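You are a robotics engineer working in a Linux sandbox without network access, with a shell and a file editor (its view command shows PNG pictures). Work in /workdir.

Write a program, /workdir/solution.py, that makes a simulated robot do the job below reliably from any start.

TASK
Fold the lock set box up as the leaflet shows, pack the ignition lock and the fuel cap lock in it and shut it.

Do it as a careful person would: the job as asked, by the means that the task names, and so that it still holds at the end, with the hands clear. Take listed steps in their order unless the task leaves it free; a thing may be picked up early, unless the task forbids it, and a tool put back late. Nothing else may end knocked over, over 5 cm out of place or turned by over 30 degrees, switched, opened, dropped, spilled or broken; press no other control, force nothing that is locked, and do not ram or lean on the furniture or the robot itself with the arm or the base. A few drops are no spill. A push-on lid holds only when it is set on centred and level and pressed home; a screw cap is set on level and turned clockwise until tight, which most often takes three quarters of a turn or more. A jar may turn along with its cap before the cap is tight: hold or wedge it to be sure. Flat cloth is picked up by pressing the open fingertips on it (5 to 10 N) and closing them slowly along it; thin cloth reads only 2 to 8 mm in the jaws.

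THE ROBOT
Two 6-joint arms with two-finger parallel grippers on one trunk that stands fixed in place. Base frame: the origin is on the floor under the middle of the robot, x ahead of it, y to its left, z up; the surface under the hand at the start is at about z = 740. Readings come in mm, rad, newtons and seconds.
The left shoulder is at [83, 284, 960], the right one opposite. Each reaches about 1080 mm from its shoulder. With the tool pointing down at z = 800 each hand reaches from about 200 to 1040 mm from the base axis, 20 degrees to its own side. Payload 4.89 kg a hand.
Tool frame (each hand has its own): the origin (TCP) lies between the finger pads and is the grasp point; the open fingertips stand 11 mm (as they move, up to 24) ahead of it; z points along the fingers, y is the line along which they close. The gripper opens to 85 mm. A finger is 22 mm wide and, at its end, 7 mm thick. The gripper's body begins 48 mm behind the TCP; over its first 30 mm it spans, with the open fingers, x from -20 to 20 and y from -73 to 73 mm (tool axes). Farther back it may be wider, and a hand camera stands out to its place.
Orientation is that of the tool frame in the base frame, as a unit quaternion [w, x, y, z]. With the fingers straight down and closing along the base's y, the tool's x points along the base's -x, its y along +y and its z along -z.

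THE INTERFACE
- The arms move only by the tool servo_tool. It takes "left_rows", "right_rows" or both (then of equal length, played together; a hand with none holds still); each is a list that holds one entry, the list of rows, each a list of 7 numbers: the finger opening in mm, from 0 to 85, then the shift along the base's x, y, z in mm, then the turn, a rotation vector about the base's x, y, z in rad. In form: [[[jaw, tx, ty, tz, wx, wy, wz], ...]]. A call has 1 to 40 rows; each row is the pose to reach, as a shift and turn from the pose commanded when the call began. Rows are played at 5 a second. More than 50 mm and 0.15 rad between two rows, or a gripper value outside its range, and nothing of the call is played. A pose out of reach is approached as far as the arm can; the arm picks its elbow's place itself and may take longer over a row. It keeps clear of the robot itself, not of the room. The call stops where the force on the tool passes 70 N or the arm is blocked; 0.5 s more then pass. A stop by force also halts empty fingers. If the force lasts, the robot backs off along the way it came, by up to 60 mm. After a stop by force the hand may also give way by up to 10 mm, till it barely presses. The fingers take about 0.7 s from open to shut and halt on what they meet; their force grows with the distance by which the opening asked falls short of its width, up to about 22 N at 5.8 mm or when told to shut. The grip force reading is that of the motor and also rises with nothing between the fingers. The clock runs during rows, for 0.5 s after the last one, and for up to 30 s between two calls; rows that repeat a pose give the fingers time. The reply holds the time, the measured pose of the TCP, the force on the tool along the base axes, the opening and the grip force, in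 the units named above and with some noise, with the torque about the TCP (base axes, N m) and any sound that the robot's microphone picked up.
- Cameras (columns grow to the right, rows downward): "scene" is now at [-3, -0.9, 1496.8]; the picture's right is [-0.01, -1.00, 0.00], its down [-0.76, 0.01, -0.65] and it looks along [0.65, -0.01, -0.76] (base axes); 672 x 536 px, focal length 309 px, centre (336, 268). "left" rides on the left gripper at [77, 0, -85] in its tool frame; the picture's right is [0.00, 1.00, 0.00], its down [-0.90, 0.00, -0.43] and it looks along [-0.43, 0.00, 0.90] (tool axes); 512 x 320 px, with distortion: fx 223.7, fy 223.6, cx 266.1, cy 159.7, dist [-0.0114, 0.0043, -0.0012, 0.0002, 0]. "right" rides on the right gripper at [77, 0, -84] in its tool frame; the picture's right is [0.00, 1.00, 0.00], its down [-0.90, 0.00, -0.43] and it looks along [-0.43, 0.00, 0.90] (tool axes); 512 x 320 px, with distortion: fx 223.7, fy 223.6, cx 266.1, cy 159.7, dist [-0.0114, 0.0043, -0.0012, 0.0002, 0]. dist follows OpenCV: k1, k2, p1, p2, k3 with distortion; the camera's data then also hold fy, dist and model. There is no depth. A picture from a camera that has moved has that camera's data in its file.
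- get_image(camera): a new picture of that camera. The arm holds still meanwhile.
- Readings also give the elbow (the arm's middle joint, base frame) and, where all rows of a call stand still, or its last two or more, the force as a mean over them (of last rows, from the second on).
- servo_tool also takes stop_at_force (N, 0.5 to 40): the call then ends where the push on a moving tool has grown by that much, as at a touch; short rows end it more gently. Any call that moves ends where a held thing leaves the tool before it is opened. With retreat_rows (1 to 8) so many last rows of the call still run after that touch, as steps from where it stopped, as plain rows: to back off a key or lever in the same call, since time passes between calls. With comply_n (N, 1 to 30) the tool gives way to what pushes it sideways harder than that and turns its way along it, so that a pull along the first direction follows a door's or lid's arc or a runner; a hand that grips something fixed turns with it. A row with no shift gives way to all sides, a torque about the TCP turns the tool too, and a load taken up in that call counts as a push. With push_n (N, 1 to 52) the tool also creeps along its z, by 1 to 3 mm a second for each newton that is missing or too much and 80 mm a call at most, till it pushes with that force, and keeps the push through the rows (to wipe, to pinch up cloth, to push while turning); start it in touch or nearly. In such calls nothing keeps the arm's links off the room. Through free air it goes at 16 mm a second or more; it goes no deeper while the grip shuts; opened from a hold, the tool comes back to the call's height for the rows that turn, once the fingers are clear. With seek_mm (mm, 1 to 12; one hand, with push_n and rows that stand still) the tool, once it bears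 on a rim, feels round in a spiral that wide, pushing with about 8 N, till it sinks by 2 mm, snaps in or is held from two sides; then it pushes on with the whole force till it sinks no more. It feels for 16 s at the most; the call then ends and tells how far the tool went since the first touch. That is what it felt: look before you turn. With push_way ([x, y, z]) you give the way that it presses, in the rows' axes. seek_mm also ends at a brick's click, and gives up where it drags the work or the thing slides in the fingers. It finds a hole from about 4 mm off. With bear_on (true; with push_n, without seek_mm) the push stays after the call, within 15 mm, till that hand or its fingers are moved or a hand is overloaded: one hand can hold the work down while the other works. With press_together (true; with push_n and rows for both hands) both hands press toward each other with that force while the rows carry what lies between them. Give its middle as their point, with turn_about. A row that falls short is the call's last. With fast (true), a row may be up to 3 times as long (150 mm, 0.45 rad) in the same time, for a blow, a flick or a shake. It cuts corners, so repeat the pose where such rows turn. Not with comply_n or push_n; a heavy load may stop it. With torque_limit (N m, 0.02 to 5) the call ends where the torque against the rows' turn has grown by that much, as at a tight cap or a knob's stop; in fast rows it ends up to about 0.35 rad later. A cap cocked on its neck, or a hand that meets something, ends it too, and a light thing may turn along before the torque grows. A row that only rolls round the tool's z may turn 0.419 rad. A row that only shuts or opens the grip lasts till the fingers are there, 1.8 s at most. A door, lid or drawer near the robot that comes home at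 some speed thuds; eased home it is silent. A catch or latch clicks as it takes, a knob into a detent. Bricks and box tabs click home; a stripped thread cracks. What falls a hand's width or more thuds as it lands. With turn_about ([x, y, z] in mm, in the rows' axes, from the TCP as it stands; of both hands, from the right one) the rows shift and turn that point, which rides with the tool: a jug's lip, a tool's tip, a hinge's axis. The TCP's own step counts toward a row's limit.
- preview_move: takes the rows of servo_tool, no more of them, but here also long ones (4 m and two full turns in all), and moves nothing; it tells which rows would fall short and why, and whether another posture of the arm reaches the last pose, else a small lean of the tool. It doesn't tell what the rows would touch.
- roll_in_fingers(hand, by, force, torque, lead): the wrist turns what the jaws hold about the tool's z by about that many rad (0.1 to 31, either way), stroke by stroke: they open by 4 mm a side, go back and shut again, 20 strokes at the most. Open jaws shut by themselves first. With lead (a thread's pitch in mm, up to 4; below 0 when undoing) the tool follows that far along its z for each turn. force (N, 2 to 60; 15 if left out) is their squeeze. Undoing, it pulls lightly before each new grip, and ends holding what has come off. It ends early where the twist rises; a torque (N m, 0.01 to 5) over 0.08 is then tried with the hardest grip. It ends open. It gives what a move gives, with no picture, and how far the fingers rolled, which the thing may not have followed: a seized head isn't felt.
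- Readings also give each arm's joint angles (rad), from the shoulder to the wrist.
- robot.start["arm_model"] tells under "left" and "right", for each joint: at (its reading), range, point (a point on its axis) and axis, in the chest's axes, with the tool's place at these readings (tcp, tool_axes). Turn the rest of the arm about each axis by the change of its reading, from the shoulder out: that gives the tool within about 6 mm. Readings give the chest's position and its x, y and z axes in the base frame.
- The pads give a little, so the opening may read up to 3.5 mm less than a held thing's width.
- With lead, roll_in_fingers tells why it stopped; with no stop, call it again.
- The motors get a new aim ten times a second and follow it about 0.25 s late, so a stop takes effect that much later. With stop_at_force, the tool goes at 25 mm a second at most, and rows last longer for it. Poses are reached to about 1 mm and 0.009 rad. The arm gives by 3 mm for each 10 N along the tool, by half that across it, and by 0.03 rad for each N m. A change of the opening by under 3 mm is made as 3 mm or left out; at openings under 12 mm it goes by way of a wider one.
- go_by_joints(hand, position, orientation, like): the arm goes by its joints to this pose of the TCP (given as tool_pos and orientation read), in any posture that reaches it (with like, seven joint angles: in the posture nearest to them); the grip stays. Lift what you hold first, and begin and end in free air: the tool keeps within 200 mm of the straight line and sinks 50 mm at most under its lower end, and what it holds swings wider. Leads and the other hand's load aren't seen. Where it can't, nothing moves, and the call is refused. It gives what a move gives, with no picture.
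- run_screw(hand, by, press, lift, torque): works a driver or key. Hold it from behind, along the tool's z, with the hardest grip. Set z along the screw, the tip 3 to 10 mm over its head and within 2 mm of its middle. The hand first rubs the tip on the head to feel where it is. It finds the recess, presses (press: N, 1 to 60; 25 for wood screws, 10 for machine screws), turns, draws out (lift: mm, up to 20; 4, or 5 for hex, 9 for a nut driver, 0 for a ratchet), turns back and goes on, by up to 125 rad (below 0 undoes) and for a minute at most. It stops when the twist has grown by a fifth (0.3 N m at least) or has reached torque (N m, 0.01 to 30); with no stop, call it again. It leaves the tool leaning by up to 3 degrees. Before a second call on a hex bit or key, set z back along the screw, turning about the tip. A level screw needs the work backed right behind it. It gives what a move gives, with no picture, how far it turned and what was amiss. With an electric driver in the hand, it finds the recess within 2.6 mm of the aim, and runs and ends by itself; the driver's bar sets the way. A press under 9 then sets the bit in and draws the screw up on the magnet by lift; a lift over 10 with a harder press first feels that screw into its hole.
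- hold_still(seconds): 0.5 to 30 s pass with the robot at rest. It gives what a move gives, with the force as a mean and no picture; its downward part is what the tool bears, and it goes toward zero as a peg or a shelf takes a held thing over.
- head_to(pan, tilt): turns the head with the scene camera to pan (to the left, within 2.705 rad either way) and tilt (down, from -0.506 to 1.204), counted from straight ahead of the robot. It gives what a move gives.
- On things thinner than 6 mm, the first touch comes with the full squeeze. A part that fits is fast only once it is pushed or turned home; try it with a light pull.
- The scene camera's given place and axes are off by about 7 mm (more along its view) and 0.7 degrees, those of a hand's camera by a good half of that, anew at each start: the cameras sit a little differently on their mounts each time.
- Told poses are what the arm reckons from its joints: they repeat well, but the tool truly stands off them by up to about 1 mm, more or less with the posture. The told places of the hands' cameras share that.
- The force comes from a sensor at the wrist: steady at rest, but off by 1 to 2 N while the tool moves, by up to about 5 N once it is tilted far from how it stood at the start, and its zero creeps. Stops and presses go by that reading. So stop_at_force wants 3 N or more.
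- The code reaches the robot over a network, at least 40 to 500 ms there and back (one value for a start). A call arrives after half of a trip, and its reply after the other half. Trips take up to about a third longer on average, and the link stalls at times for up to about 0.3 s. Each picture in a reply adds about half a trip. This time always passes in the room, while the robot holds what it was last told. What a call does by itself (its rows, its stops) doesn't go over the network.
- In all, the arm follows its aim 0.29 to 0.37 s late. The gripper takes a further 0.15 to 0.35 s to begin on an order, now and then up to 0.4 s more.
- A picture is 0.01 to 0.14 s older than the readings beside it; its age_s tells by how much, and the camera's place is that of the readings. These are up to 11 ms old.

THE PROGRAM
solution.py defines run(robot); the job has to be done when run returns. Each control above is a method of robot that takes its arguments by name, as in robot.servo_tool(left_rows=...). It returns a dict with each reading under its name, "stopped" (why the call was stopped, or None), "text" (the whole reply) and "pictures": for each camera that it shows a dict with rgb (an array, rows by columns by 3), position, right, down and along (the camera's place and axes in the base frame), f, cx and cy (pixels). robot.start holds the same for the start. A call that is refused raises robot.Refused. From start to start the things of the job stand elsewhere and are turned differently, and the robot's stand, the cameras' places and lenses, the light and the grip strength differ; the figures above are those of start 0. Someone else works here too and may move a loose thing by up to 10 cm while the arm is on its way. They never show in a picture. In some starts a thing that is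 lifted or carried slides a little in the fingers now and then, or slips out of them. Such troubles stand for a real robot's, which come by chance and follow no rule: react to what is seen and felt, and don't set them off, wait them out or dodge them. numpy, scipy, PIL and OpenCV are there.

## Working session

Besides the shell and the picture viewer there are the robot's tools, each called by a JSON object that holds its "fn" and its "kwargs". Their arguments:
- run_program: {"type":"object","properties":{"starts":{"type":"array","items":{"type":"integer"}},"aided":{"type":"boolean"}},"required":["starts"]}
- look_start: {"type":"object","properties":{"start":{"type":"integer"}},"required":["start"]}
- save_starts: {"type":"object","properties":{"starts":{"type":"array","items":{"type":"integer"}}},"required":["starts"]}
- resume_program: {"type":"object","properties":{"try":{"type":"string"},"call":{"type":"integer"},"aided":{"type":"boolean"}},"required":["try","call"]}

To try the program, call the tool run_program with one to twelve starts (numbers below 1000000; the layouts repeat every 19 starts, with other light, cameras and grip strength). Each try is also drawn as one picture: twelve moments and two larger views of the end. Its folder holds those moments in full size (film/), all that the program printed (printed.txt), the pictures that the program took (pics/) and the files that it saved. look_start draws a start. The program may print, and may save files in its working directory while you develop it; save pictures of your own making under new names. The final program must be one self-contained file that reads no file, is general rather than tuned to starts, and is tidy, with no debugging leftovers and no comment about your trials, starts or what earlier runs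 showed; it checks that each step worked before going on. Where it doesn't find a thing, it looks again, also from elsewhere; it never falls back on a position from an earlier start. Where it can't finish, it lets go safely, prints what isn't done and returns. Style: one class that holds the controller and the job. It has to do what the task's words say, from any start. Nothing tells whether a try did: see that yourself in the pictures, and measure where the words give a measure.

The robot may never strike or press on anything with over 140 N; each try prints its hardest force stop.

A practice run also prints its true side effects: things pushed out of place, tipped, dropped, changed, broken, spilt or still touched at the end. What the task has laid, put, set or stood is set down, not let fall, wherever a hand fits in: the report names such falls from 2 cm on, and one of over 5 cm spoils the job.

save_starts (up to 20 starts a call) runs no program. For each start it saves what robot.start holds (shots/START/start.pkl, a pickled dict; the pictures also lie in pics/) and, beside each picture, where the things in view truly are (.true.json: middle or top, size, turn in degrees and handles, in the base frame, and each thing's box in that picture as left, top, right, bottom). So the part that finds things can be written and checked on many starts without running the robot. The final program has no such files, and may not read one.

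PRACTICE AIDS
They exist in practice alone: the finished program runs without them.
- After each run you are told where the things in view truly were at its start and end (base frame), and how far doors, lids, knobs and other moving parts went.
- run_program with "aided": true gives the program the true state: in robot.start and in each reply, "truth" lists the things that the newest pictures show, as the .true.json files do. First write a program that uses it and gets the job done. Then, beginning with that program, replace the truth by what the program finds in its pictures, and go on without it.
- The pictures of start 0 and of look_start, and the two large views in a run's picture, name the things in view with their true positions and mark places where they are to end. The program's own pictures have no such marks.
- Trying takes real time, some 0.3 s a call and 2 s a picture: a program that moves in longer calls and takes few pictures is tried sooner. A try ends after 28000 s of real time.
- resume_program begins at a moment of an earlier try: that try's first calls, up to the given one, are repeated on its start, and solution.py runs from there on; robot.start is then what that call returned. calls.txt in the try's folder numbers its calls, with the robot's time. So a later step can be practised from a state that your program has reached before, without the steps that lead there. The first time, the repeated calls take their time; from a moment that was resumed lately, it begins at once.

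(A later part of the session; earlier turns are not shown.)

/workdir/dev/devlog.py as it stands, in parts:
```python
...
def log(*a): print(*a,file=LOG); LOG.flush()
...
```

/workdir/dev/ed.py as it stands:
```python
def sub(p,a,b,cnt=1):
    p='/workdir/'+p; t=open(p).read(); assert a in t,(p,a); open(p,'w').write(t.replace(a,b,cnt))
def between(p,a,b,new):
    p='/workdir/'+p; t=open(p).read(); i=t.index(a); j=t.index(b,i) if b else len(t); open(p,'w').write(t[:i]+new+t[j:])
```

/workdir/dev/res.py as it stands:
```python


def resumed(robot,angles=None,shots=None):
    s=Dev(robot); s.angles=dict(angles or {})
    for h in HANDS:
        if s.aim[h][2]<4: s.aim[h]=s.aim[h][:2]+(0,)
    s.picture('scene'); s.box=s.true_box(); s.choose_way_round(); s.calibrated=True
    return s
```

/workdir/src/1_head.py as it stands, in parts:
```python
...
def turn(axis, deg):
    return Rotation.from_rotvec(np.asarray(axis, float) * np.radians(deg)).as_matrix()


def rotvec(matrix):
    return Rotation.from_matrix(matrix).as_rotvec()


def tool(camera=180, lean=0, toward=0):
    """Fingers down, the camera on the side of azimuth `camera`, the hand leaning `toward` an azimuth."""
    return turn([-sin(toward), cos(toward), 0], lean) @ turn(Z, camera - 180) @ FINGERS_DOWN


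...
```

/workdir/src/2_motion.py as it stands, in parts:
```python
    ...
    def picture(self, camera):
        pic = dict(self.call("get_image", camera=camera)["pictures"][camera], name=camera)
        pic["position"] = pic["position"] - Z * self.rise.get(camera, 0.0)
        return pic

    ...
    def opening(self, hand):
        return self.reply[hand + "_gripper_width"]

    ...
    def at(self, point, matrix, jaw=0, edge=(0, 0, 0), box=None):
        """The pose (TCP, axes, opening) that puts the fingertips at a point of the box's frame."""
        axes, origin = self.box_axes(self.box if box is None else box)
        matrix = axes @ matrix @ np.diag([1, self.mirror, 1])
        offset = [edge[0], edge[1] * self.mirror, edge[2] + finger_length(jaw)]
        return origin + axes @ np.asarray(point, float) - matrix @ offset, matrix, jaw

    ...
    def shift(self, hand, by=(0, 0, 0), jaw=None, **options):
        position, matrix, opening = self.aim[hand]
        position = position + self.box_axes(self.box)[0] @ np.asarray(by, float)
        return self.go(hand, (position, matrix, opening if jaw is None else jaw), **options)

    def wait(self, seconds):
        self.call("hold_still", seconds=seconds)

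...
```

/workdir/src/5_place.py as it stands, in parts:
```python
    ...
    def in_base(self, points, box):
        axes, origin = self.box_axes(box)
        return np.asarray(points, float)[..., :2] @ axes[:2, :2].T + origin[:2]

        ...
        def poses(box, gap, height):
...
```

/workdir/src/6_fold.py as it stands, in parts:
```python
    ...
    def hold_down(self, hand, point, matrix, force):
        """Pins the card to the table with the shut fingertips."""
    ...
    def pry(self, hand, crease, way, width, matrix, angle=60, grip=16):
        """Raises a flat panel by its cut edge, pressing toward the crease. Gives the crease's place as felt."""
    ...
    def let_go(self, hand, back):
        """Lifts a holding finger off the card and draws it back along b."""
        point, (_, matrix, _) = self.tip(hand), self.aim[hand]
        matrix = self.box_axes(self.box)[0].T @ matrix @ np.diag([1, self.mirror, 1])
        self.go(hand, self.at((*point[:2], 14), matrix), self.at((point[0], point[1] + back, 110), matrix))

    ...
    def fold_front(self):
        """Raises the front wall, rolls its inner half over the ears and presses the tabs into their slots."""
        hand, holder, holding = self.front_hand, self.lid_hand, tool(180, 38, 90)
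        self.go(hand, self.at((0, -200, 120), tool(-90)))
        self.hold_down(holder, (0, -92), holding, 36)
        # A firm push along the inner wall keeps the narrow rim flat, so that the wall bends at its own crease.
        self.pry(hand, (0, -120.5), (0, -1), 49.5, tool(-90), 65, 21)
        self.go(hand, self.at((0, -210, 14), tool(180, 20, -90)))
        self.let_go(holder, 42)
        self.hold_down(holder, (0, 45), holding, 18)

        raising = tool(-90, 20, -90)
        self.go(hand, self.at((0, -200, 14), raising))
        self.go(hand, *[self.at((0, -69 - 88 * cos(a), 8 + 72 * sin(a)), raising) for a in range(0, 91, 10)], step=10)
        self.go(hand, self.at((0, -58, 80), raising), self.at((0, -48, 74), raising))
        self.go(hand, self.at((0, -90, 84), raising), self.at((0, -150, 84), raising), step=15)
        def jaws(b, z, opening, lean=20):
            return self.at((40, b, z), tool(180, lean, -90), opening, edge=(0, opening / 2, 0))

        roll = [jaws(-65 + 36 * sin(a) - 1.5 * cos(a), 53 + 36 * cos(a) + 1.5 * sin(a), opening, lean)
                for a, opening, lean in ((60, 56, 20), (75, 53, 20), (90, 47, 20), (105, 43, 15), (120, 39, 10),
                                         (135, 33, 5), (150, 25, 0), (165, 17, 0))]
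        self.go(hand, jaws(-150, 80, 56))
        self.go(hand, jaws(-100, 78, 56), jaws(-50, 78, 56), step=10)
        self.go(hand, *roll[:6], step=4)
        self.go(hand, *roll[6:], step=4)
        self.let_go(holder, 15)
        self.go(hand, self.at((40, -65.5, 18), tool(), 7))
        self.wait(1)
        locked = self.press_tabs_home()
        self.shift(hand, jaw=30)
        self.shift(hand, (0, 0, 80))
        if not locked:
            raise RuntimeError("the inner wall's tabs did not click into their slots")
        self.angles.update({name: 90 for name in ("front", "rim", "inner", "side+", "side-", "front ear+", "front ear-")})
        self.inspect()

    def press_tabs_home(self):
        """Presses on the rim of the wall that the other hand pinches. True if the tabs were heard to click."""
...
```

```bash
cd /workdir && ./lg "Lf|Rf|Lb|Rb|Ls|Rs" | sed 's/press_tabs_home/pth/; s/<fold_front//' | cut -c1-150
```

```text
/workdir/runs/037_start13
1 resumed:1318 PIC scene box(14.6,64.2,-179.6) ign[646 -370 757] fue[720 366 756]
2 fold_front:855 F[-0.4 -200.2 119.9]f[1 1 0]w0 box(0.0,0.0,-0.0)
3 hold_down:740 L[0.3 -92.9 14.2]f[-1 1 3]w0 F[-0.4 -200.4 120.2]f[0 0 0]w0 box(0.0,0.0,0.0)
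4 hold_down:742 L[0.1 -92.6 5.2]f[-10 5 37]w0 F[-1. -200. 120.8]f[1 0 0]w0 box(0.0,-0.3,0.0)
5 hold_down:746 L[0.2 -92.6 5.3]f[0 0 35]w0 F[-0.8 -200.1 120.5]f[0 0 0]w0 box(-0.0,-0.1,0.0)
6 pry:761 L[0.2 -92.6 5.3]f[1 -3 35]w0 F[-0.9 -189.7 10.2]f[0 0 0]w0 box(-0.0,-0.1,0.0)
7 pry:763 L[0.1 -92.5 5.3]f[1 -2 35]w0 F[-0.1 -180.7 0.3]f[1 -8 2]w0 box(-0.0,0.1,-0.0)
8 pry:769 L[0.1 -91. 5.1]f[-1 2 36]w0 F[-0. -179.4 0.4]f[0 -16 2]w0 box(-0.0,1.4,-0.0)
9 pry:769 L[0.3 -89.9 5.1]f[-1 6 36]w0 F[-0.1 -178.3 0.4]f[1 -20 2]w0 box(-0.1,2.4,-0.0)
10 pry:773 L[0.3 -89.6 5.1]f[-2 6 36]w0 F[-0.1 -148.4 39.7]f[2 -4 1]w0 box(-0.0,2.7,-0.0) I=58 T=13
11 pry:774 L[0.3 -89.6 5.1]f[-1 6 36]w0 F[-0.5 -192. 11.2]f[0 0 0]w0 box(-0.0,2.6,-0.0) I=26
   # pry [0.0, -118.5]  
12 fold_front:859 L[0.3 -89.7 5.1]f[-1 5 36]w0 F[-1. -210. 14.9]f[1 0 0]w0 box(-0.0,2.6,-0.0) I=26
13 let_go:824 L[0.3 -47.9 109.4]f[-1 1 2]w0 F[0.1 -210.7 13.8]f[1 0 0]w0 box(-0.4,3.0,0.0) I=26
14 hold_down:740 L[-0.7 45.2 14.2]f[-1 1 3]w0 F[-0.1 -210.4 14.1]f[1 0 0]w0 box(-0.4,3.1,-0.0) I=26
15 hold_down:742 L[0.8 44.9 5.1]f[-3 2 23]w0 F[-0.6 -210.7 14.4]f[1 0 0]w0 box(-0.1,2.8,0.0) I=26
16 hold_down:746 L[0.7 44.9 5.1]f[-3 2 23]w0 F[-0.6 -210.7 14.4]f[1 0 0]w0 box(-0.1,2.8,0.0) I=26
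17 fold_front:864 L[0.8 44.9 5.1]f[-3 2 23]w0 F[0. -200.4 14.2]f[1 0 0]w0 box(-0.1,2.8,0.0) I=26
18 fold_front:865 L[0.8 44.9 5.1]f[-3 2 23]w0 F[-0.1 -70.1 80.7]f[0 -2 1]w0 box(-0.2,2.8,0.1) F=74 I=43 T=8
19 fold_front:866 L[0.8 44.9 5.1]f[-3 2 23]w0 F[-0.2 -48.8 75.7]f[0 -1 3]w0 box(-0.2,2.8,0.1) F=89 I=46 T=8
20 fold_front:867 L[0.9 44.9 5.1]f[-3 3 23]w0 F[-0.6 -150.4 84. ]f[1 0 0]w0 box(-0.2,2.8,0.1) F=42 I=27 T=1
21 fold_front:875 L[0.9 44.9 5.1]f[-2 2 23]w0 F[39.2 -176.6 70.5]f[1 0 0]w56 box(-0.2,2.8,0.1) F=42 I=27 T=1
22 fold_front:876 L[0.9 44.8 5.1]f[-3 1 22]w0 F[39.4 -77.6 69.1]f[1 -1 0]w56 box(-0.0,2.8,0.0) F=89 I=38 T=6
23 fold_front:877 L[1. 44.8 5.1]f[1 0 21]w0 F[39.8 -48.4 49.3]f[-9 10 42]w37 box(-0.0,2.8,0.0) F=92 I=90 T=6
24 fold_front:878 L[1. 44.5 5.7]f[-1 2 7]w0 F[39.9 -58. 21.9]f[1 0 0]w20 box(-0.2,2.2,0.2) F=90 I=125 T=31 STOP stopped in row 4 (left hand): the held
25 fold_front:878 L[2.1 44.2 4.9]f[-1 1 26]w0 F[40.7 -59.1 21.3]f[1 9 4]w19 box(0.7,2.2,0.2) F=90 I=125 T=34
26 let_go:824 L[2.8 58.6 108.6]f[-1 1 2]w0 F[41. -62.7 20.7]f[1 0 4]w18 box(1.0,-1.6,0.0) F=90 I=123 T=38
27 fold_front:880 L[2.8 58.4 108.6]f[-1 1 2]w0 F[40.9 -66.7 20.6]f[-1 -1 4]w13 box(0.8,-2.6,-0.1) F=90 I=124 T=48
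28 fold_front:881 L[2.8 58.4 108.6]f[-1 1 2]w0 F[41.3 -66.1 19.4]f[0 -1 3]w10 box(1.0,-1.2,0.0) F=91 I=122 T=54
29 pth:898 L[-45.4 -65. 80.5]f[-2 1 -1]w0 F[40.7 -65.4 19. ]f[0 1 2]w9 box(0.3,0.2,-0.2) F=90 I=120 T=59
30 pth:901 L[-45.3 -65.2 61.4]f[-2 2 0]w0 F[40.7 -65.5 18.9]f[0 0 2]w9 box(0.3,0.2,-0.2) F=90 I=120 T=59
31 pth:903 L[-45.4 -65.6 60.1]f[-3 3 16]w0 F[40.7 -65.7 18.8]f[2 -1 1]w9 box(0.3,0.2,-0.2)t1 F=90 I=119 T=60
32 pth:903 L[-45.4 -65.5 60. ]f[-4 4 21]w0 F[40.7 -65.5 18.8]f[2 -1 1]w9 box(0.3,0.2,-0.2)t1 F=90 I=118 T=61
33 pth:903 L[-45.3 -65.5 59.9]f[-3 4 25]w0 F[40.7 -65.6 18.8]f[3 -1 0]w9 box(0.2,0.2,-0.3) F=90 I=117 T=62
34 pth:903 L[-45.3 -65.1 58.3]f[-4 5 28]w0 F[40.7 -65.6 18.8]f[3 -1 0]w10 box(0.2,0.2,-0.3)t1 B=-1 F=90 I=102 T=78
35 pth:903 L[-45.4 -65.3 58. ]f[-5 7 32]w0 F[40.7 -65.7 18.8]f[3 -2 0]w10 box(0.2,0.2,-0.3)t1 B=-1 F=90 I=100 T=80 | heard: click, click
36 pth:903 L[-45.3 -65.6 57.8]f[-6 7 37]w0 F[40.8 -65.9 18.7]f[4 -2 0]w10 box(0.2,0.2,-0.3)t1 B=-1 F=90 I=100 T=81
37 pth:903 L[-45.1 -65.7 57.3]f[-7 8 42]w0 F[40.8 -65.9 18.7]f[4 -2 0]w10 box(0.2,0.2,-0.3)t1 B=-1 F=90 I=96 T=84
38 pth:906 L[-45. -66. 56.9]f[-6 8 42]w0 F[40.8 -66.1 18.9]f[4 -2 0]w10 box(0.0,-0.4,-0.7)t1 B=-1 F=90 I=92 T=88
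39 pth:907 L[-45.6 -64.8 80.3]f[-1 1 -2]w0 F[40.4 -65.1 18.8]f[0 1 1]w10 box(-0.2,0.3,-0.5) F=90 I=92 T=89
40 pth:912 L[-54.4 99.5 98.9]f[-2 2 -1]w0 F[40.5 -65.2 18.8]f[1 0 1]w10 box(0.2,0.3,-0.3) F=90 I=92 T=89
41 fold_front:883 L[-54.5 99.4 99. ]f[-2 1 -1]w0 F[40.4 -65.2 18.7]f[1 0 1]w30 box(0.2,0.3,-0.3) F=89 I=92 T=87
42 fold_front:884 L[-54.5 99.4 99. ]f[-2 1 -1]w0 F[40.3 -65.5 99. ]f[1 0 0]w30 box(0.2,0.3,-0.3) F=89 I=92 T=87
43 PIC scene box(0.2,0.3,-0.3) F=89 I=92 T=87 ign[646 -370 757] fue[720 366 756]
```

```bash
cd /workdir && ./lg "Lb|Rb" | sed -n '18,30p' | sed 's/press_tabs_home/pth/; s/<fold_front//; s/L\[[^F]*F/F/' | cut -c1-150; for r in 036_start10 036_start18 033_start1; do grep -A1 "fold_front:8[67]6 " runs/$r/log.txt | sed -E 's/L\[[^F]*F/F/; s/ (Lb|Rb)=[0-9]+//g'; done
```

```text
16 hold_down:746 F[-0.6 -210.7 14.4]f[1 0 0]w0 box(-0.1,2.8,0.0) I=26 Lf=83 Ls=78 Rf=85 Rs=81
17 fold_front:864 F[0. -200.4 14.2]f[1 0 0]w0 box(-0.1,2.8,0.0) I=26 Lf=83 Ls=78 Rf=85 Rs=81
18 fold_front:865 F[-0.1 -70.1 80.7]f[0 -2 1]w0 box(-0.2,2.8,0.1) F=74 I=43 Lf=86 Ls=78 Rf=86 Rs=81 T=8
19 fold_front:866 F[-0.2 -48.8 75.7]f[0 -1 3]w0 box(-0.2,2.8,0.1) F=89 I=46 Lf=89 Ls=78 Rf=89 Rs=81 T=8
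20 fold_front:867 F[-0.6 -150.4 84. ]f[1 0 0]w0 box(-0.2,2.8,0.1) F=42 I=27 Lf=83 Ls=78 Rf=85 Rs=81 T=1
21 fold_front:875 F[39.2 -176.6 70.5]f[1 0 0]w56 box(-0.2,2.8,0.1) F=42 I=27 Lf=83 Ls=78 Rf=85 Rs=81 T=1
22 fold_front:876 F[39.4 -77.6 69.1]f[1 -1 0]w56 box(-0.0,2.8,0.0) F=89 I=38 Lf=89 Ls=78 Rf=89 Rs=81 T=6
23 fold_front:877 F[39.8 -48.4 49.3]f[-9 10 42]w37 box(-0.0,2.8,0.0) F=92 I=90 Lf=100 Ls=80 Rf=101 Rs=80 T=6
24 fold_front:878 F[39.9 -58. 21.9]f[1 0 0]w20 box(-0.2,2.2,0.2) F=90 I=125 Lf=90 Ls=87 Rf=90 Rs=87 T=31 STOP stopped in row 4 (left hand): the held t
25 fold_front:878 F[40.7 -59.1 21.3]f[1 9 4]w19 box(0.7,2.2,0.2) F=90 I=125 Lf=90 Ls=87 Rf=90 Rs=87 T=34
26 let_go:824 F[41. -62.7 20.7]f[1 0 4]w18 box(1.0,-1.6,0.0) F=90 I=123 Lf=90 Ls=87 Rf=90 Rs=87 T=38
27 fold_front:880 F[40.9 -66.7 20.6]f[-1 -1 4]w13 box(0.8,-2.6,-0.1) F=90 I=124 Lf=90 Ls=87 Rf=90 Rs=87 T=48
28 fold_front:881 F[41.3 -66.1 19.4]f[0 -1 3]w10 box(1.0,-1.2,0.0) F=91 I=122 Lf=90 Ls=88 Rf=90 Rs=88 T=54
167 fold_front:866 F[0.2 -149.8 84.2]f[0 1 0]w0 box(-0.7,2.0,-0.1) F=43 I=24 Lf=85 Ls=79 Rf=84 Rs=81 T=5
168 fold_front:874 F[40. -176.4 70.6]f[0 1 0]w56 box(-0.7,2.0,-0.1) F=43 I=24 Lf=85 Ls=79 Rf=84 Rs=81 T=5
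--
170 fold_front:876 F[40.5 -49.8 47.2]f[-8 7 36]w38 box(-0.7,2.0,-0.1) F=92 I=91 Lf=97 Ls=80 Rf=98 Rs=81 T=8
171 fold_front:877 F[40.6 -59. 30.7]f[-4 7 23]w21 box(-0.7,2.0,-0.1) F=89 I=115 Lf=90 Ls=85 Rf=90 Rs=85 T=32
146 fold_front:866 F[-0.2 -149.7 84. ]f[1 0 0]w0 box(1.0,2.2,0.1) F=43 I=18 Lf=83 Ls=81 Rf=84 Rs=81 T=10
147 fold_front:874 F[39.9 -176.7 70.8]f[0 0 0]w56 box(1.0,2.2,0.1) F=43 I=18 Lf=83 Ls=81 Rf=84 Rs=81 T=10
--
149 fold_front:876 F[40. -52.6 37.6]f[-4 3 21]w36 box(1.0,2.2,0.1) F=89 I=96 Lf=90 Ls=83 Rf=90 Rs=83 T=29
150 fold_front:877 F[39.9 -58.5 36.3]f[-7 6 36]w21 box(1.0,2.2,0.1) F=89 I=108 Lf=89 Ls=84 Rf=89 Rs=84 T=33
147 fold_front:866 F[39.7 -52.5 38.1]f[-5 2 23]w35 box(1.1,1.2,-0.2) F=91 I=97 Lf=92 Ls=82 Rf=92 Rs=83 T=24
148 fold_front:867 F[39.9 -58.6 36.3]f[-9 5 38]w23 box(1.5,1.3,-0.3) F=89 I=108 Lf=89 Ls=84 Rf=89 Rs=84 T=28
```

```bash
cd /workdir && python3 - <<'E'
exec(open('/workdir/dev/ed.py').read())
sub('src/6_fold.py','        self.pry(hand, (0, -120.5), (0, -1), 49.5, tool(-90), 65, 21)\n',
 '        crease = self.pry(hand, (0, -120.5), (0, -1), 49.5, tool(-90), 65, 21)\n        self.box[:2] = self.in_base((0, crease[1] + 120.5), self.box)\n')
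E
cat > dev/exp.py <<'E'
def run(robot):
    s=resumed(robot,{'side+':83,'side-':83,'front ear+':80,'front ear-':80,'back ear+':80,'back ear-':80})
    s.inspect=lambda: None
    go=s.go
    def go2(hand,*poses,**k):
        if k.get('step')==4 and len(poses) in(6,2) and poses[0][2]>10:
            for p in poses:
                p0=s.aim[hand]
                for t in (.5,1): go(hand,(p0[0]+(p[0]-p0[0])*t,turn(np.degrees(rotvec(p[1]@p0[1].T)),t)@p0[1],p[2]),**k)
            return True
        return go(hand,*poses,**k)
    s.go=go2
    try: s.fold_front()
    except Exception: log(traceback.format_exc())
    s.picture('scene')
E
./mk "dev/res.py dev/exp.py"
```

```text
1335 solution.py
```

{"fn": "resume_program", "kwargs": {"try": "036_start13", "call": 141, "aided": true}}

```text
start 13: the program ran to its end; ended at 438 s after 58 calls; force stops 0; side effects: none; picture: runs/038_start13/film.png
truly, at the start (base frame, mm): lock set box middle [788.0, -20.0, 741.0], turned 134.0 degrees; ignition lock middle [646.0, -370.0, 757.0], turned -46.0 degrees; lock set box inside top [787.0, -21.0, 743.0], turned 134.0 degrees; fuel cap lock middle [718.0, 238.0, 756.0], turned -120.0 degrees; lock set box lid flap middle [599.0, -205.0, 741.0], turned to 0.0 degrees (shut 90.0, open 0.0); lock set box right front ear middle [775.0, 129.0, 741.0], turned to -0.0 degrees (shut 90.0, open 0.0); lock set box lid middle [659.0, -147.0, 741.0], turned to -0.0 degrees (shut 90.0, open 0.0); lock set box right side middle [707.0, 63.0, 741.0], turned to 0.0 degrees (shut 90.0, open 0.0); lock set box left lid wing middle [730.0, -224.0, 741.0], turned to 0.0 degrees (shut 90.0, open 0.0); lock set box right lid wing middle [583.0, -74.0, 741.0], turned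 to 0.0 degrees (shut 90.0, open 0.0); lock set box back wall middle [722.0, -85.0, 741.0], turned to -0.0 degrees (shut 90.0, open 0.0); lock set box inner wall middle [894.0, 83.0, 741.0], turned to 0.0 degrees (shut 90.0, open 0.0); lock set box wall top middle [874.0, 65.0, 741.0], turned to -0.0 degrees (shut 90.0, open 0.0); lock set box front wall middle [855.0, 45.0, 741.0], turned to -0.0 degrees (shut 90.0, open 0.0); lock set box left back ear middle [803.0, -167.0, 741.0], turned to 0.0 degrees (shut 90.0, open 0.0); lock set box right back ear middle [641.0, -3.0, 741.0], turned to 0.0 degrees (shut 90.0, open 0.0)
truly, at the end (base frame, mm): lock set box middle [715.0, 63.0, 742.0], turned -180.0 degrees; ignition lock middle [646.0, -370.0, 757.0], turned -46.0 degrees; lock set box inside top [715.0, 62.0, 743.0], turned -180.0 degrees; fuel cap lock middle [720.0, 366.0, 756.0], turned -120.0 degrees; lock set box wall top middle [715.0, 130.0, 790.0], turned to 81.4 degrees (shut 90.0, open 0.0); lock set box left front ear middle [777.0, 130.0, 766.0], turned to 89.6 degrees (shut 90.0, open 0.0); lock set box right back ear middle [650.0, -5.0, 766.0], turned to 84.6 degrees (shut 90.0, open 0.0); lock set box inner wall middle [715.0, 126.0, 767.0], turned to 97.6 degrees (shut 90.0, open 0.0); lock set box front wall middle [715.0, 133.0, 766.0], turned to 89.5 degrees (shut 90.0, open 0.0); lock set box left side middle [807.0, 64.0, 766.0], turned to 88.9 degrees (shut 90.0, open 0.0); lock set box back wall middle [715.0, -30.0, 742.0], turned to -0.0 degrees (shut 90.0, open 0.0); lock set box right side middle [623.0, 63.0, 766.0], turned to 88.9 degrees (shut 90.0, open 0.0); lock set box right front ear middle [652.0, 129.0, 766.0], turned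 to 89.6 degrees (shut 90.0, open 0.0); lock set box right lid wing middle [611.0, -121.0, 742.0], turned to 0.0 degrees (shut 90.0, open 0.0); lock set box lid middle [716.0, -118.0, 742.0], turned to 0.0 degrees (shut 90.0, open 0.0); lock set box left back ear middle [780.0, -5.0, 766.0], turned to 84.4 degrees (shut 90.0, open 0.0)
truly, parts that move: lock set box lid flap turns from 90 (shut) to 0 (open) degrees: 0 at the start, 0 to 0 on the way, -0 at the end; lock set box right front ear turns from 90 (shut) to 0 (open) degrees: -0 at the start, -0 to 103.5 on the way, 89.6 at the end; lock set box lid turns from 90 (shut) to 0 (open) degrees: -0 at the start, -0.1 to 0.1 on the way, 0 at the end; lock set box right side turns from 90 (shut) to 0 (open) degrees: 0 at the start, 0 to 88.9 on the way, 88.9 at the end; lock set box left lid wing turns from 90 (shut) to 0 (open) degrees: 0 at the start, 0 to 0 on the way, -0 at the end; lock set box right lid wing turns from 90 (shut) to 0 (open) degrees: 0 at the start, 0 to 0 on the way, 0 at the end; lock set box back wall turns from 90 (shut) to 0 (open) degrees: -0 at the start, -0.8 to 0.3 on the way, -0 at the end; lock set box inner wall turns from 90 (shut) to 0 (open) degrees: 0 at the start, -0.1 to 124.9 on the way, 97.6 at the end
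```

```bash
cd /workdir && ./lg "Lb|Rb" | sed -n '8,48p' | sed 's/press_tabs_home/pth/; s/<fold_front//; s/L\[[^f]*f/L/' | cut -c1-150
```

```text
7 go2:1331<pry L[0 0 36]w0 F[-0.2 -181. 0.3]f[1 -9 1]w0 box(-0.0,-0.1,0.0) Lf=83 Ls=78 Rf=85 Rs=81
8 go2:1331<pry L[-1 3 37]w0 F[-0.2 -179.7 0.3]f[1 -17 1]w0 box(-0.0,1.1,-0.0) Lf=83 Ls=78 Rf=85 Rs=81
9 go2:1331<pry L[-1 6 37]w0 F[-0.3 -178.8 0.2]f[1 -20 1]w0 box(-0.0,2.1,-0.0) Lf=83 Ls=78 Rf=85 Rs=81
10 go2:1331<pry L[-1 5 36]w0 F[-0. -149.9 43.2]f[0 -7 9]w0 box(-0.0,2.2,0.0) I=58 Lf=83 Ls=78 Rf=85 Rs=81 T=11
11 go2:1331<pry L[-1 5 36]w0 F[-0.5 -193.2 11.6]f[0 0 0]w0 box(-0.0,2.2,0.0) I=26 Lf=83 Ls=78 Rf=85 Rs=81
   # pry [0.0, -119.0]  
12 go2:1331 L[-2 5 36]w0 F[0. -210.4 13.4]f[1 0 0]w0 box(-0.0,0.7,0.0) I=26 Lf=83 Ls=78 Rf=85 Rs=81
13 go2:1331<let_go L[-1 1 2]w0 F[0.5 -210.8 12.8]f[1 0 0]w0 box(-0.2,0.8,-0.1) I=26 Lf=83 Ls=78 Rf=85 Rs=81
14 go2:1331<hold_down L[-1 1 3]w0 F[0.2 -211.2 13.3]f[1 0 0]w0 box(-0.2,0.8,-0.1) I=26 Lf=83 Ls=78 Rf=85 Rs=81
15 go2:1331<hold_down L[-6 2 24]w0 F[-0.1 -210.9 13.5]f[1 0 0]w0 box(-0.1,0.7,0.1) I=26 Lf=83 Ls=78 Rf=85 Rs=81
16 go2:1331<hold_down L[-1 1 23]w0 F[0. -210.9 13.4]f[1 0 0]w0 box(-0.1,0.7,0.1) I=26 Lf=83 Ls=78 Rf=85 Rs=81
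17 go2:1331 L[-1 1 23]w0 F[0.5 -200.2 13.3]f[1 0 0]w0 box(-0.1,0.7,0.1) I=26 Lf=83 Ls=78 Rf=85 Rs=81
18 go2:1331 L[0 1 23]w0 F[0.4 -69.8 80.6]f[1 -2 1]w0 box(-0.2,0.7,0.1) F=77 I=42 Lf=86 Ls=78 Rf=87 Rs=81 T=8
19 go2:1331 L[-1 1 23]w0 F[0.2 -48.8 74.5]f[0 -2 2]w0 box(-0.2,0.7,0.1) F=91 I=45 Lf=92 Ls=78 Rf=92 Rs=81 T=8
20 go2:1331 L[-1 2 23]w0 F[0.7 -150.5 83.7]f[1 0 0]w0 box(-0.2,0.7,0.1) F=43 I=27 Lf=83 Ls=78 Rf=85 Rs=81 T=1
21 go2:1331 L[0 1 23]w0 F[39.4 -177.1 69.8]f[1 0 0]w56 box(-0.2,0.7,0.1) F=43 I=27 Lf=83 Ls=78 Rf=85 Rs=81 T=1
22 go2:1331 L[0 0 22]w0 F[39.9 -77.3 68.6]f[0 -2 1]w56 box(-0.2,0.7,0.1) F=90 I=38 Lf=91 Ls=78 Rf=91 Rs=81 T=6
23 go2:1329 L[0 1 23]w0 F[39.7 -69.3 65.9]f[2 -3 2]w57 box(-0.2,0.7,0.1) F=91 I=43 Lf=93 Ls=78 Rf=94 Rs=81 T=8
24 go2:1329 L[-1 1 22]w0 F[39.9 -61.9 63. ]f[-1 -2 2]w58 box(-0.2,0.7,0.1) F=92 I=48 Lf=97 Ls=78 Rf=99 Rs=80 T=10
25 go2:1329 L[-1 1 23]w0 F[39.7 -59.2 60. ]f[2 -2 4]w55 box(-0.2,0.7,0.1) F=92 I=52 Lf=97 Ls=78 Rf=99 Rs=80 T=11
26 go2:1329 L[0 1 23]w0 F[39.7 -56.7 56.3]f[1 -2 4]w55 box(-0.2,0.7,0.1) F=92 I=58 Lf=99 Ls=78 Rf=102 Rs=80 T=13
27 go2:1329 L[-1 1 23]w0 F[39.8 -54.4 52.2]f[1 -1 5]w48 box(-0.2,0.7,0.1) F=92 I=68 Lf=99 Ls=78 Rf=102 Rs=80 T=14
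28 go2:1329 L[0 1 22]w0 F[39.8 -52.4 48.9]f[0 -1 5]w49 box(-0.2,0.7,0.1) F=92 I=73 Lf=101 Ls=78 Rf=104 Rs=80 T=14
29 go2:1329 L[0 0 22]w0 F[40. -50.9 48.2]f[-1 0 11]w45 box(-0.2,0.7,0.1) F=92 I=78 Lf=100 Ls=79 Rf=102 Rs=80 T=12
30 go2:1329 L[0 1 22]w0 F[39.9 -50.1 46.2]f[-1 2 13]w46 box(-0.1,0.7,0.1) F=92 I=84 Lf=100 Ls=80 Rf=100 Rs=80 T=12
31 go2:1329 L[0 1 22]w0 F[40.1 -49.8 45.2]f[-2 5 18]w42 box(-0.1,0.7,0.1) F=92 I=91 Lf=98 Ls=81 Rf=99 Rs=81 T=8
32 go2:1329 L[-2 1 6]w0 F[40.3 -52.1 38.2]f[0 0 4]w40 box(-0.1,0.7,0.1) F=91 I=107 Lf=91 Ls=83 Rf=91 Rs=83 T=10 STOP stopped in row 1 (left hand): the
33 go2:1329 L[-1 -1 23]w0 F[39.8 -52.4 33.4]f[1 0 4]w39 box(-0.1,0.7,0.1) F=91 I=111 Lf=91 Ls=83 Rf=91 Rs=83 T=9
34 go2:1329 L[0 -1 24]w0 F[40. -52.4 31.7]f[0 2 6]w35 box(-0.1,0.7,0.1) F=90 I=114 Lf=90 Ls=83 Rf=90 Rs=83 T=11
35 go2:1329 L[-1 1 5]w0 F[39.9 -53. 30.8]f[1 2 4]w34 box(-0.1,0.7,0.1) F=90 I=116 Lf=90 Ls=84 Rf=90 Rs=84 T=13 STOP stopped in row 1 (left hand): the 
36 go2:1329 L[0 -1 24]w0 F[40. -54.3 29.3]f[0 3 7]w34 box(-0.1,0.7,0.1) F=90 I=118 Lf=90 Ls=84 Rf=90 Rs=84 T=13
37 go2:1329 L[0 -1 25]w0 F[40.2 -55.6 27.7]f[0 4 7]w28 box(-0.1,0.7,0.1) F=90 I=121 Lf=90 Ls=85 Rf=90 Rs=85 T=19
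38 go2:1329 L[0 -1 24]w0 F[40. -56.7 26.6]f[-1 3 9]w26 box(0.0,0.6,-0.0) F=90 I=121 Lf=90 Ls=85 Rf=90 Rs=85 T=22
39 go2:1329 L[0 -1 24]w0 F[40.3 -59.5 23. ]f[0 2 7]w21 box(-0.2,0.6,0.0) F=90 I=125 Lf=90 Ls=86 Rf=90 Rs=86 T=30
40 go2:1329 L[0 -1 25]w0 F[40.3 -60.5 21.4]f[1 7 6]w18 box(-0.2,0.6,0.0) F=90 I=124 Lf=90 Ls=87 Rf=90 Rs=87 T=35
41 go2:1331<let_go L[-1 1 2]w0 F[40.7 -62.9 19.3]f[0 1 6]w18 box(0.1,-1.4,0.1) F=90 I=123 Lf=90 Ls=87 Rf=90 Rs=87 T=39
42 go2:1331 L[-1 1 2]w0 F[40.7 -66.6 17.7]f[1 -1 4]w13 box(0.3,-2.8,-0.1) F=90 I=124 Lf=90 Ls=87 Rf=90 Rs=87 T=48
43 fold_front:882 L[-1 1 2]w0 F[40.8 -66.2 17.2]f[1 0 2]w10 box(0.6,-1.1,-0.1) F=91 I=121 Lf=90 Ls=88 Rf=90 Rs=88 T=56
44 go2:1331<pth L[-1 2 -1]w0 F[40.8 -66.1 16.9]f[0 1 1]w9 box(0.8,-0.4,-0.1) F=90 I=120 Lf=90 Ls=88 Rf=90 Rs=88 T=59
45 go2:1331<pth L[-2 1 0]w0 F[40.9 -66. 16.9]f[0 0 1]w9 box(0.7,-0.3,-0.0) F=90 I=120 Lf=90 Ls=88 Rf=90 Rs=88 T=59
46 go2:1331<pth L[-3 3 14]w0 F[40.8 -66.2 16.8]f[2 0 0]w9 box(0.7,-0.3,-0.0) F=90 I=119 Lf=90 Ls=88 Rf=90 Rs=88 T=60
```

```bash
cd /workdir && python3 - <<'E'
exec(open('/workdir/dev/ed.py').read())
sub('src/6_fold.py','''        self.go(hand, *roll[:6], step=4)
        self.go(hand, *roll[6:], step=4)
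''','''        self.go(hand, *roll, step=2)
''')
E
cat > dev/exp.py <<'E'
def run(robot):
    s=resumed(robot,{'side+':83,'side-':83,'front ear+':80,'front ear-':80,'back ear+':80,'back ear-':80})
    hand,holder,holding=s.front_hand,s.lid_hand,tool(180,38,90)
    s.aim[hand]=s.aim[hand][:2]+(7,)
    s.shift(hand,jaw=24); s.shift(hand,jaw=7); s.wait(1)
    s.hold_down(holder,(0,45),holding,18)
    for k in range(3):
        s.go(hand,s.at((40,-65.5,30),tool(),7),step=2); s.wait(1)
        s.shift(hand,jaw=24)
        s.go(hand,s.at((40,-65.5,18),tool(),24),step=4)
        s.shift(hand,jaw=7); s.wait(1)
        if s.opening(hand)<13: break
    s.let_go(holder,15)
    s.wait(1)
    log(s.press_tabs_home())
    s.shift(hand, jaw=30); s.shift(hand, (0, 0, 80))
    s.picture('scene')
E
./mk "dev/res.py dev/exp.py"
```

```text
1336 solution.py
```

{"fn": "resume_program", "kwargs": {"try": "036_start13", "call": 166, "aided": true}}

```text
start 13: the program ran to its end; ended at 454 s after 36 calls; force stops 0; side effects: none; picture: runs/039_start13/film.png
truly, at the start (base frame, mm): lock set box middle [788.0, -20.0, 741.0], turned 134.0 degrees; ignition lock middle [646.0, -370.0, 757.0], turned -46.0 degrees; lock set box inside top [787.0, -21.0, 743.0], turned 134.0 degrees; fuel cap lock middle [718.0, 238.0, 756.0], turned -120.0 degrees; lock set box lid flap middle [599.0, -205.0, 741.0], turned to 0.0 degrees (shut 90.0, open 0.0); lock set box right front ear middle [775.0, 129.0, 741.0], turned to -0.0 degrees (shut 90.0, open 0.0); lock set box lid middle [659.0, -147.0, 741.0], turned to -0.0 degrees (shut 90.0, open 0.0); lock set box right side middle [707.0, 63.0, 741.0], turned to 0.0 degrees (shut 90.0, open 0.0); lock set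 box left lid wing middle [730.0, -224.0, 741.0], turned to 0.0 degrees (shut 90.0, open 0.0); lock set box right lid wing middle [583.0, -74.0, 741.0], turned to 0.0 degrees (shut 90.0, open 0.0); lock set box back wall middle [722.0, -85.0, 741.0], turned to -0.0 degrees (shut 90.0, open 0.0); lock set box inner wall middle [894.0, 83.0, 741.0], turned to 0.0 degrees (shut 90.0, open 0.0); lock set box wall top middle [874.0, 65.0, 741.0], turned to -0.0 degrees (shut 90.0, open 0.0); lock set box front wall middle [855.0, 45.0, 741.0], turned to -0.0 degrees (shut 90.0, open 0.0); lock set box left back ear middle [803.0, -167.0, 741.0], turned to 0.0 degrees (shut 90.0, open 0.0); lock set box right back ear middle [641.0, -3.0, 741.0], turned to 0.0 degrees (shut 90.0, open 0.0)
truly, at the end (base frame, mm): lock set box middle [714.0, 67.0, 741.0], turned -179.0 degrees; ignition lock middle [646.0, -370.0, 757.0], turned -46.0 degrees; lock set box inside top [714.0, 66.0, 743.0], turned -179.0 degrees; fuel cap lock middle [720.0, 366.0, 756.0], turned -120.0 degrees; lock set box wall top middle [713.0, 134.0, 790.0], turned to 90.4 degrees (shut 90.0, open 0.0); lock set box left front ear middle [776.0, 134.0, 766.0], turned to 89.6 degrees (shut 90.0, open 0.0); lock set box inner wall middle [713.0, 130.0, 766.0], turned to 88.8 degrees (shut 90.0, open 0.0); lock set box front wall middle [713.0, 137.0, 766.0], turned to 89.4 degrees (shut 90.0, open 0.0); lock set box right back ear middle [650.0, -1.0, 766.0], turned to 84.5 degrees (shut 90.0, open 0.0); lock set box left side middle [805.0, 68.0, 766.0], turned to 89.5 degrees (shut 90.0, open 0.0); lock set box back wall middle [715.0, -26.0, 742.0], turned to 0.0 degrees (shut 90.0, open 0.0); lock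 set box right front ear middle [651.0, 133.0, 766.0], turned to 89.6 degrees (shut 90.0, open 0.0); lock set box right side middle [622.0, 67.0, 766.0], turned to 89.5 degrees (shut 90.0, open 0.0); lock set box right lid wing middle [610.0, -118.0, 742.0], turned to 0.0 degrees (shut 90.0, open 0.0); lock set box lid middle [715.0, -114.0, 742.0], turned to -0.0 degrees (shut 90.0, open 0.0); lock set box left back ear middle [779.0, 0.0, 766.0], turned to 84.2 degrees (shut 90.0, open 0.0)
truly, parts that move: lock set box lid flap turns from 90 (shut) to 0 (open) degrees: 0 at the start, 0 to 0 on the way, -0 at the end; lock set box right front ear turns from 90 (shut) to 0 (open) degrees: -0 at the start, -0 to 95.7 on the way, 89.6 at the end; lock set box lid turns from 90 (shut) to 0 (open) degrees: -0 at the start, -0.2 to -0 on the way, -0 at the end; lock set box right side turns from 90 (shut) to 0 (open) degrees: 0 at the start, 0 to 90 on the way, 89.5 at the end; lock set box left lid wing turns from 90 (shut) to 0 (open) degrees: 0 at the start, 0 to 0 on the way, 0 at the end; lock set box right lid wing turns from 90 (shut) to 0 (open) degrees: 0 at the start, 0 to 0 on the way, 0 at the end; lock set box back wall turns from 90 (shut) to 0 (open) degrees: -0 at the start, -0.6 to 2.1 on the way, 0 at the end; lock set box inner wall turns from 90 (shut) to 0 (open) degrees: 0 at the start, -0.1 to 109.9 on the way, 88.8 at the end
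```

```bash
cd /workdir && ./lg "Lb|Rb|Ls|Rs|Lf|Rf" | sed 's/press_tabs_home/pth/; s/<fold_front//; s/L\[[^f]*f/L/' | cut -c1-150
```

```text
/workdir/runs/039_start13
1 resumed:1318 PIC scene box(14.8,65.4,-179.9) F=89 I=64 T=96 ign[646 -370 757] fue[720 366 756]
2 L[-1 1 2]w0 F[38.6 -62.3 24.8]f[0 0 2]w24 box(0.0,-3.0,0.0) F=88 I=58 T=92
3 L[-1 1 2]w0 F[38.6 -61.3 24.5]f[1 -1 3]w18 box(0.0,0.4,-0.0) F=89 I=69 T=92
4 L[-1 1 2]w0 F[38.6 -61.4 24.5]f[0 0 4]w18 box(0.0,0.4,-0.0) F=89 I=70 T=91
5 hold_down:740 L[-1 1 3]w0 F[38.6 -61.3 24.5]f[-1 0 5]w18 box(-0.0,0.9,0.0) F=89 I=70 T=91
6 hold_down:742 L[-8 2 25]w0 F[38.6 -61.4 24.5]f[3 0 4]w18 box(0.0,0.4,-0.0) F=89 I=71 T=90
7 hold_down:746 L[-2 1 25]w0 F[38.6 -61.5 24.5]f[3 0 2]w18 box(0.0,0.4,-0.0) F=89 I=72 T=90
8 L[-1 -2 24]w0 F[38.2 -63. 24.5]f[0 11 1]w18 box(-0.2,-0.5,0.2) F=89 I=72 T=90
9 L[0 -2 24]w0 F[38.2 -63.4 24.6]f[-1 11 0]w17 box(-0.2,-0.7,0.4) F=89 I=73 T=89
10 L[0 -2 24]w0 F[38. -62.4 26.1]f[1 1 2]w24 box(-0.2,-0.7,0.4) F=88 I=67 T=85
11 L[0 -2 24]w0 F[39.8 -64.9 17.1]f[0 7 8]w25 box(-0.2,-0.7,0.4) F=89 I=73 T=89
12 L[0 -2 24]w0 F[39.7 -63.2 17. ]f[0 10 9]w18 box(-0.1,-0.8,0.3) F=89 I=84 T=82
13 L[0 -3 24]w0 F[39.7 -63.6 17. ]f[-1 10 9]w17 box(-0.1,-0.8,0.3) F=89 I=88 T=79
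14 L[0 -4 24]w0 F[38.9 -67.1 22.2]f[0 4 -5]w10 box(-0.6,-1.4,0.8)t2 B=2 F=90 I=110 T=70
15 L[0 -4 25]w0 F[38.9 -67.1 22.2]f[0 5 -5]w10 box(-0.6,-1.4,0.8)t2 B=2 F=90 I=110 T=70
16 L[0 -3 24]w0 F[38.3 -67.5 21.6]f[1 1 -1]w24 box(-0.6,-1.5,0.8) F=90 I=108 T=70
17 L[0 -3 23]w0 F[39.1 -68.1 12.3]f[0 0 0]w24 box(-0.6,-1.2,0.8) F=90 I=108 T=70
18 L[0 -3 23]w0 F[39.7 -67.7 12.4]f[1 2 1]w10 box(-0.6,-1.2,0.8) F=90 I=109 T=71
19 L[0 -3 23]w0 F[39.7 -67.7 12.3]f[2 2 2]w10 box(-0.6,-1.2,0.8) F=90 I=109 T=71
20 let_go:824 L[-1 1 2]w0 F[39.7 -68.1 12.3]f[0 0 3]w9 box(-0.9,-1.6,0.8) F=90 I=109 T=71
21 L[-1 1 2]w0 F[39.7 -68.1 12.3]f[0 0 3]w9 box(-0.7,-1.7,0.7) F=90 I=108 T=72
22 pth:898 L[-1 1 -1]w0 F[39.8 -68.1 12.3]f[0 -1 4]w9 box(-0.6,-1.7,0.6) F=90 I=108 T=72
23 pth:901 L[-2 1 0]w0 F[39.8 -68.1 12.3]f[0 0 3]w9 box(-0.6,-1.7,0.6) F=90 I=108 T=72
24 pth:903 L[-3 3 10]w0 F[39.9 -68.2 12. ]f[2 -1 1]w10 box(-0.6,-1.7,0.6) F=90 I=105 T=75
25 pth:903 L[-4 5 14]w0 F[39.8 -68. 11.6]f[2 -1 0]w10 box(-0.6,-1.7,0.6) F=90 I=100 T=80 | heard: click, click
26 pth:903 L[-5 5 21]w0 F[39.8 -68. 11.6]f[3 -1 0]w10 box(-1.0,-1.7,0.6) F=90 I=100 T=80
27 pth:903 L[-5 6 24]w0 F[39.8 -68.1 11.6]f[3 -2 0]w10 box(-1.0,-1.7,0.6) F=90 I=100 T=81
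28 pth:903 L[-5 7 29]w0 F[39.8 -68.1 11.5]f[3 -1 0]w10 box(-1.0,-1.7,0.6) F=90 I=99 T=82
29 pth:903 L[-7 8 35]w0 F[39.8 -68.1 11.5]f[4 -2 0]w10 box(-1.0,-1.7,0.6)t1 F=90 I=95 T=86
30 pth:903 L[-7 8 41]w0 F[39.8 -68.2 11.5]f[4 -2 0]w10 box(-1.0,-1.7,0.6)t1 F=90 I=91 T=90
31 pth:906 L[-7 7 39]w0 F[39.9 -68.2 11.5]f[4 -2 0]w10 box(-1.1,-2.0,0.4) F=90 I=89 T=92
32 pth:907 L[-2 2 -2]w0 F[39.7 -67.8 11.6]f[1 0 0]w10 box(-1.2,-1.7,0.5) F=90 I=89 T=92
33 pth:912 L[-2 1 -1]w0 F[39.7 -67.8 11.7]f[0 0 0]w10 box(-1.2,-1.7,0.4) F=90 I=89 T=92
True
34 L[-2 1 -1]w0 F[39.7 -67.8 12.5]f[1 0 0]w30 box(-1.1,-1.9,0.3) F=89 I=89 T=90
35 L[-1 1 -1]w0 F[39.6 -68.1 92.4]f[1 0 0]w30 box(-1.1,-1.9,0.3) F=89 I=89 T=90
36 PIC scene box(-1.1,-1.9,0.3) F=89 I=89 T=90 DRIFT left [-0.5 2.4 -6. ] ign[646 -370 757] fue[720 366 756]
```

```bash
cd /workdir && for d in runs/033_* runs/035_* runs/036_*; do echo -n "$(basename $d) "; grep "heard" $d/log.txt | sed -E 's/^([0-9]+ [a-z_]*).*L\[[^f]*f(\[[^]]*\]).*heard:/\1 \2/' | cut -c1-100| tr '\n' '|'; echo; done; grep -h "held thing" runs/036_*/log.txt | grep -v fold_front | cut -c1-200
```

```text
033_start0 138 press_tabs_home [-4 5 29] click, click|
033_start1 158 press_tabs_home [-2 5 36] click, click|
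033_start2 158 press_tabs_home [-3 5 31] click, click|
033_start3 158 press_tabs_home [-5 4 31] click, click|
033_start4 140 press_tabs_home [-2 5 28] click, click|
033_start5 
035_start3 160 press_tabs_home [-5 4 29] click, click|
035_start5 141 press_tabs_home [-5 6 35] click, click|
035_start6 160 press_tabs_home [-3 4 35] click, click|
035_start7 140 press_tabs_home [-6 6 36] click, click|
035_start8 142 press_tabs_home [-7 7 42] click, click|
035_start9 143 press_tabs_home [-5 9 30] click, click|
036_start10 181 press_tabs_home [-3 4 30] click, click|
036_start11 154 press_tabs_home [-4 3 36] click, click|
036_start12 162 press_tabs_home [-5 8 40] click, click|
036_start13 
036_start14 172 press_tabs_home [-4 8 28] click, click|
036_start15 158 press_tabs_home [-3 7 26] click, click|
036_start16 163 press_tabs_home [-5 7 43] click, click|
036_start17 142 press_tabs_home [-6 7 38] click, click|
036_start18 159 press_tabs_home [-2 5 27] click, click|
268 carry:1035<transfer F[81.6 -126.4 67.9]f[1 0 1]w0 box(-1.1,-0.8,-0.4) F=89 I=97 Lb=84 Lf=90 Ls=89 Lw=95 Rb=83 Rf=90 Rs=89 T=82 ign[687 22 760] fue[808 174 756] STOP stopped in row 9 (left hand): t
215 grasp:1019<pack_locks L[260.1 251.4 9.7]f[0 0 1]w29 box(-1.0,1.3,0.3) Fl=51 I=99 Lb=84 Ls=89 Lw=95 Rb=85 Rw=95 ign[965 -183 757] fue[658 448 756] STOP stopped in row 1 (right hand): the held thing
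244 carry:1035<transfer F[23.6 -130.5 67.8]f[1 0 0]w0 box(0.4,1.7,-0.1) F=89 I=92 Lb=84 Ls=89 Lw=96 Rb=85 Rf=90 Rs=89 Rw=95 T=87 ign[585 67 760] fue[635 232 756] STOP stopped in row 15 (left hand): th
```

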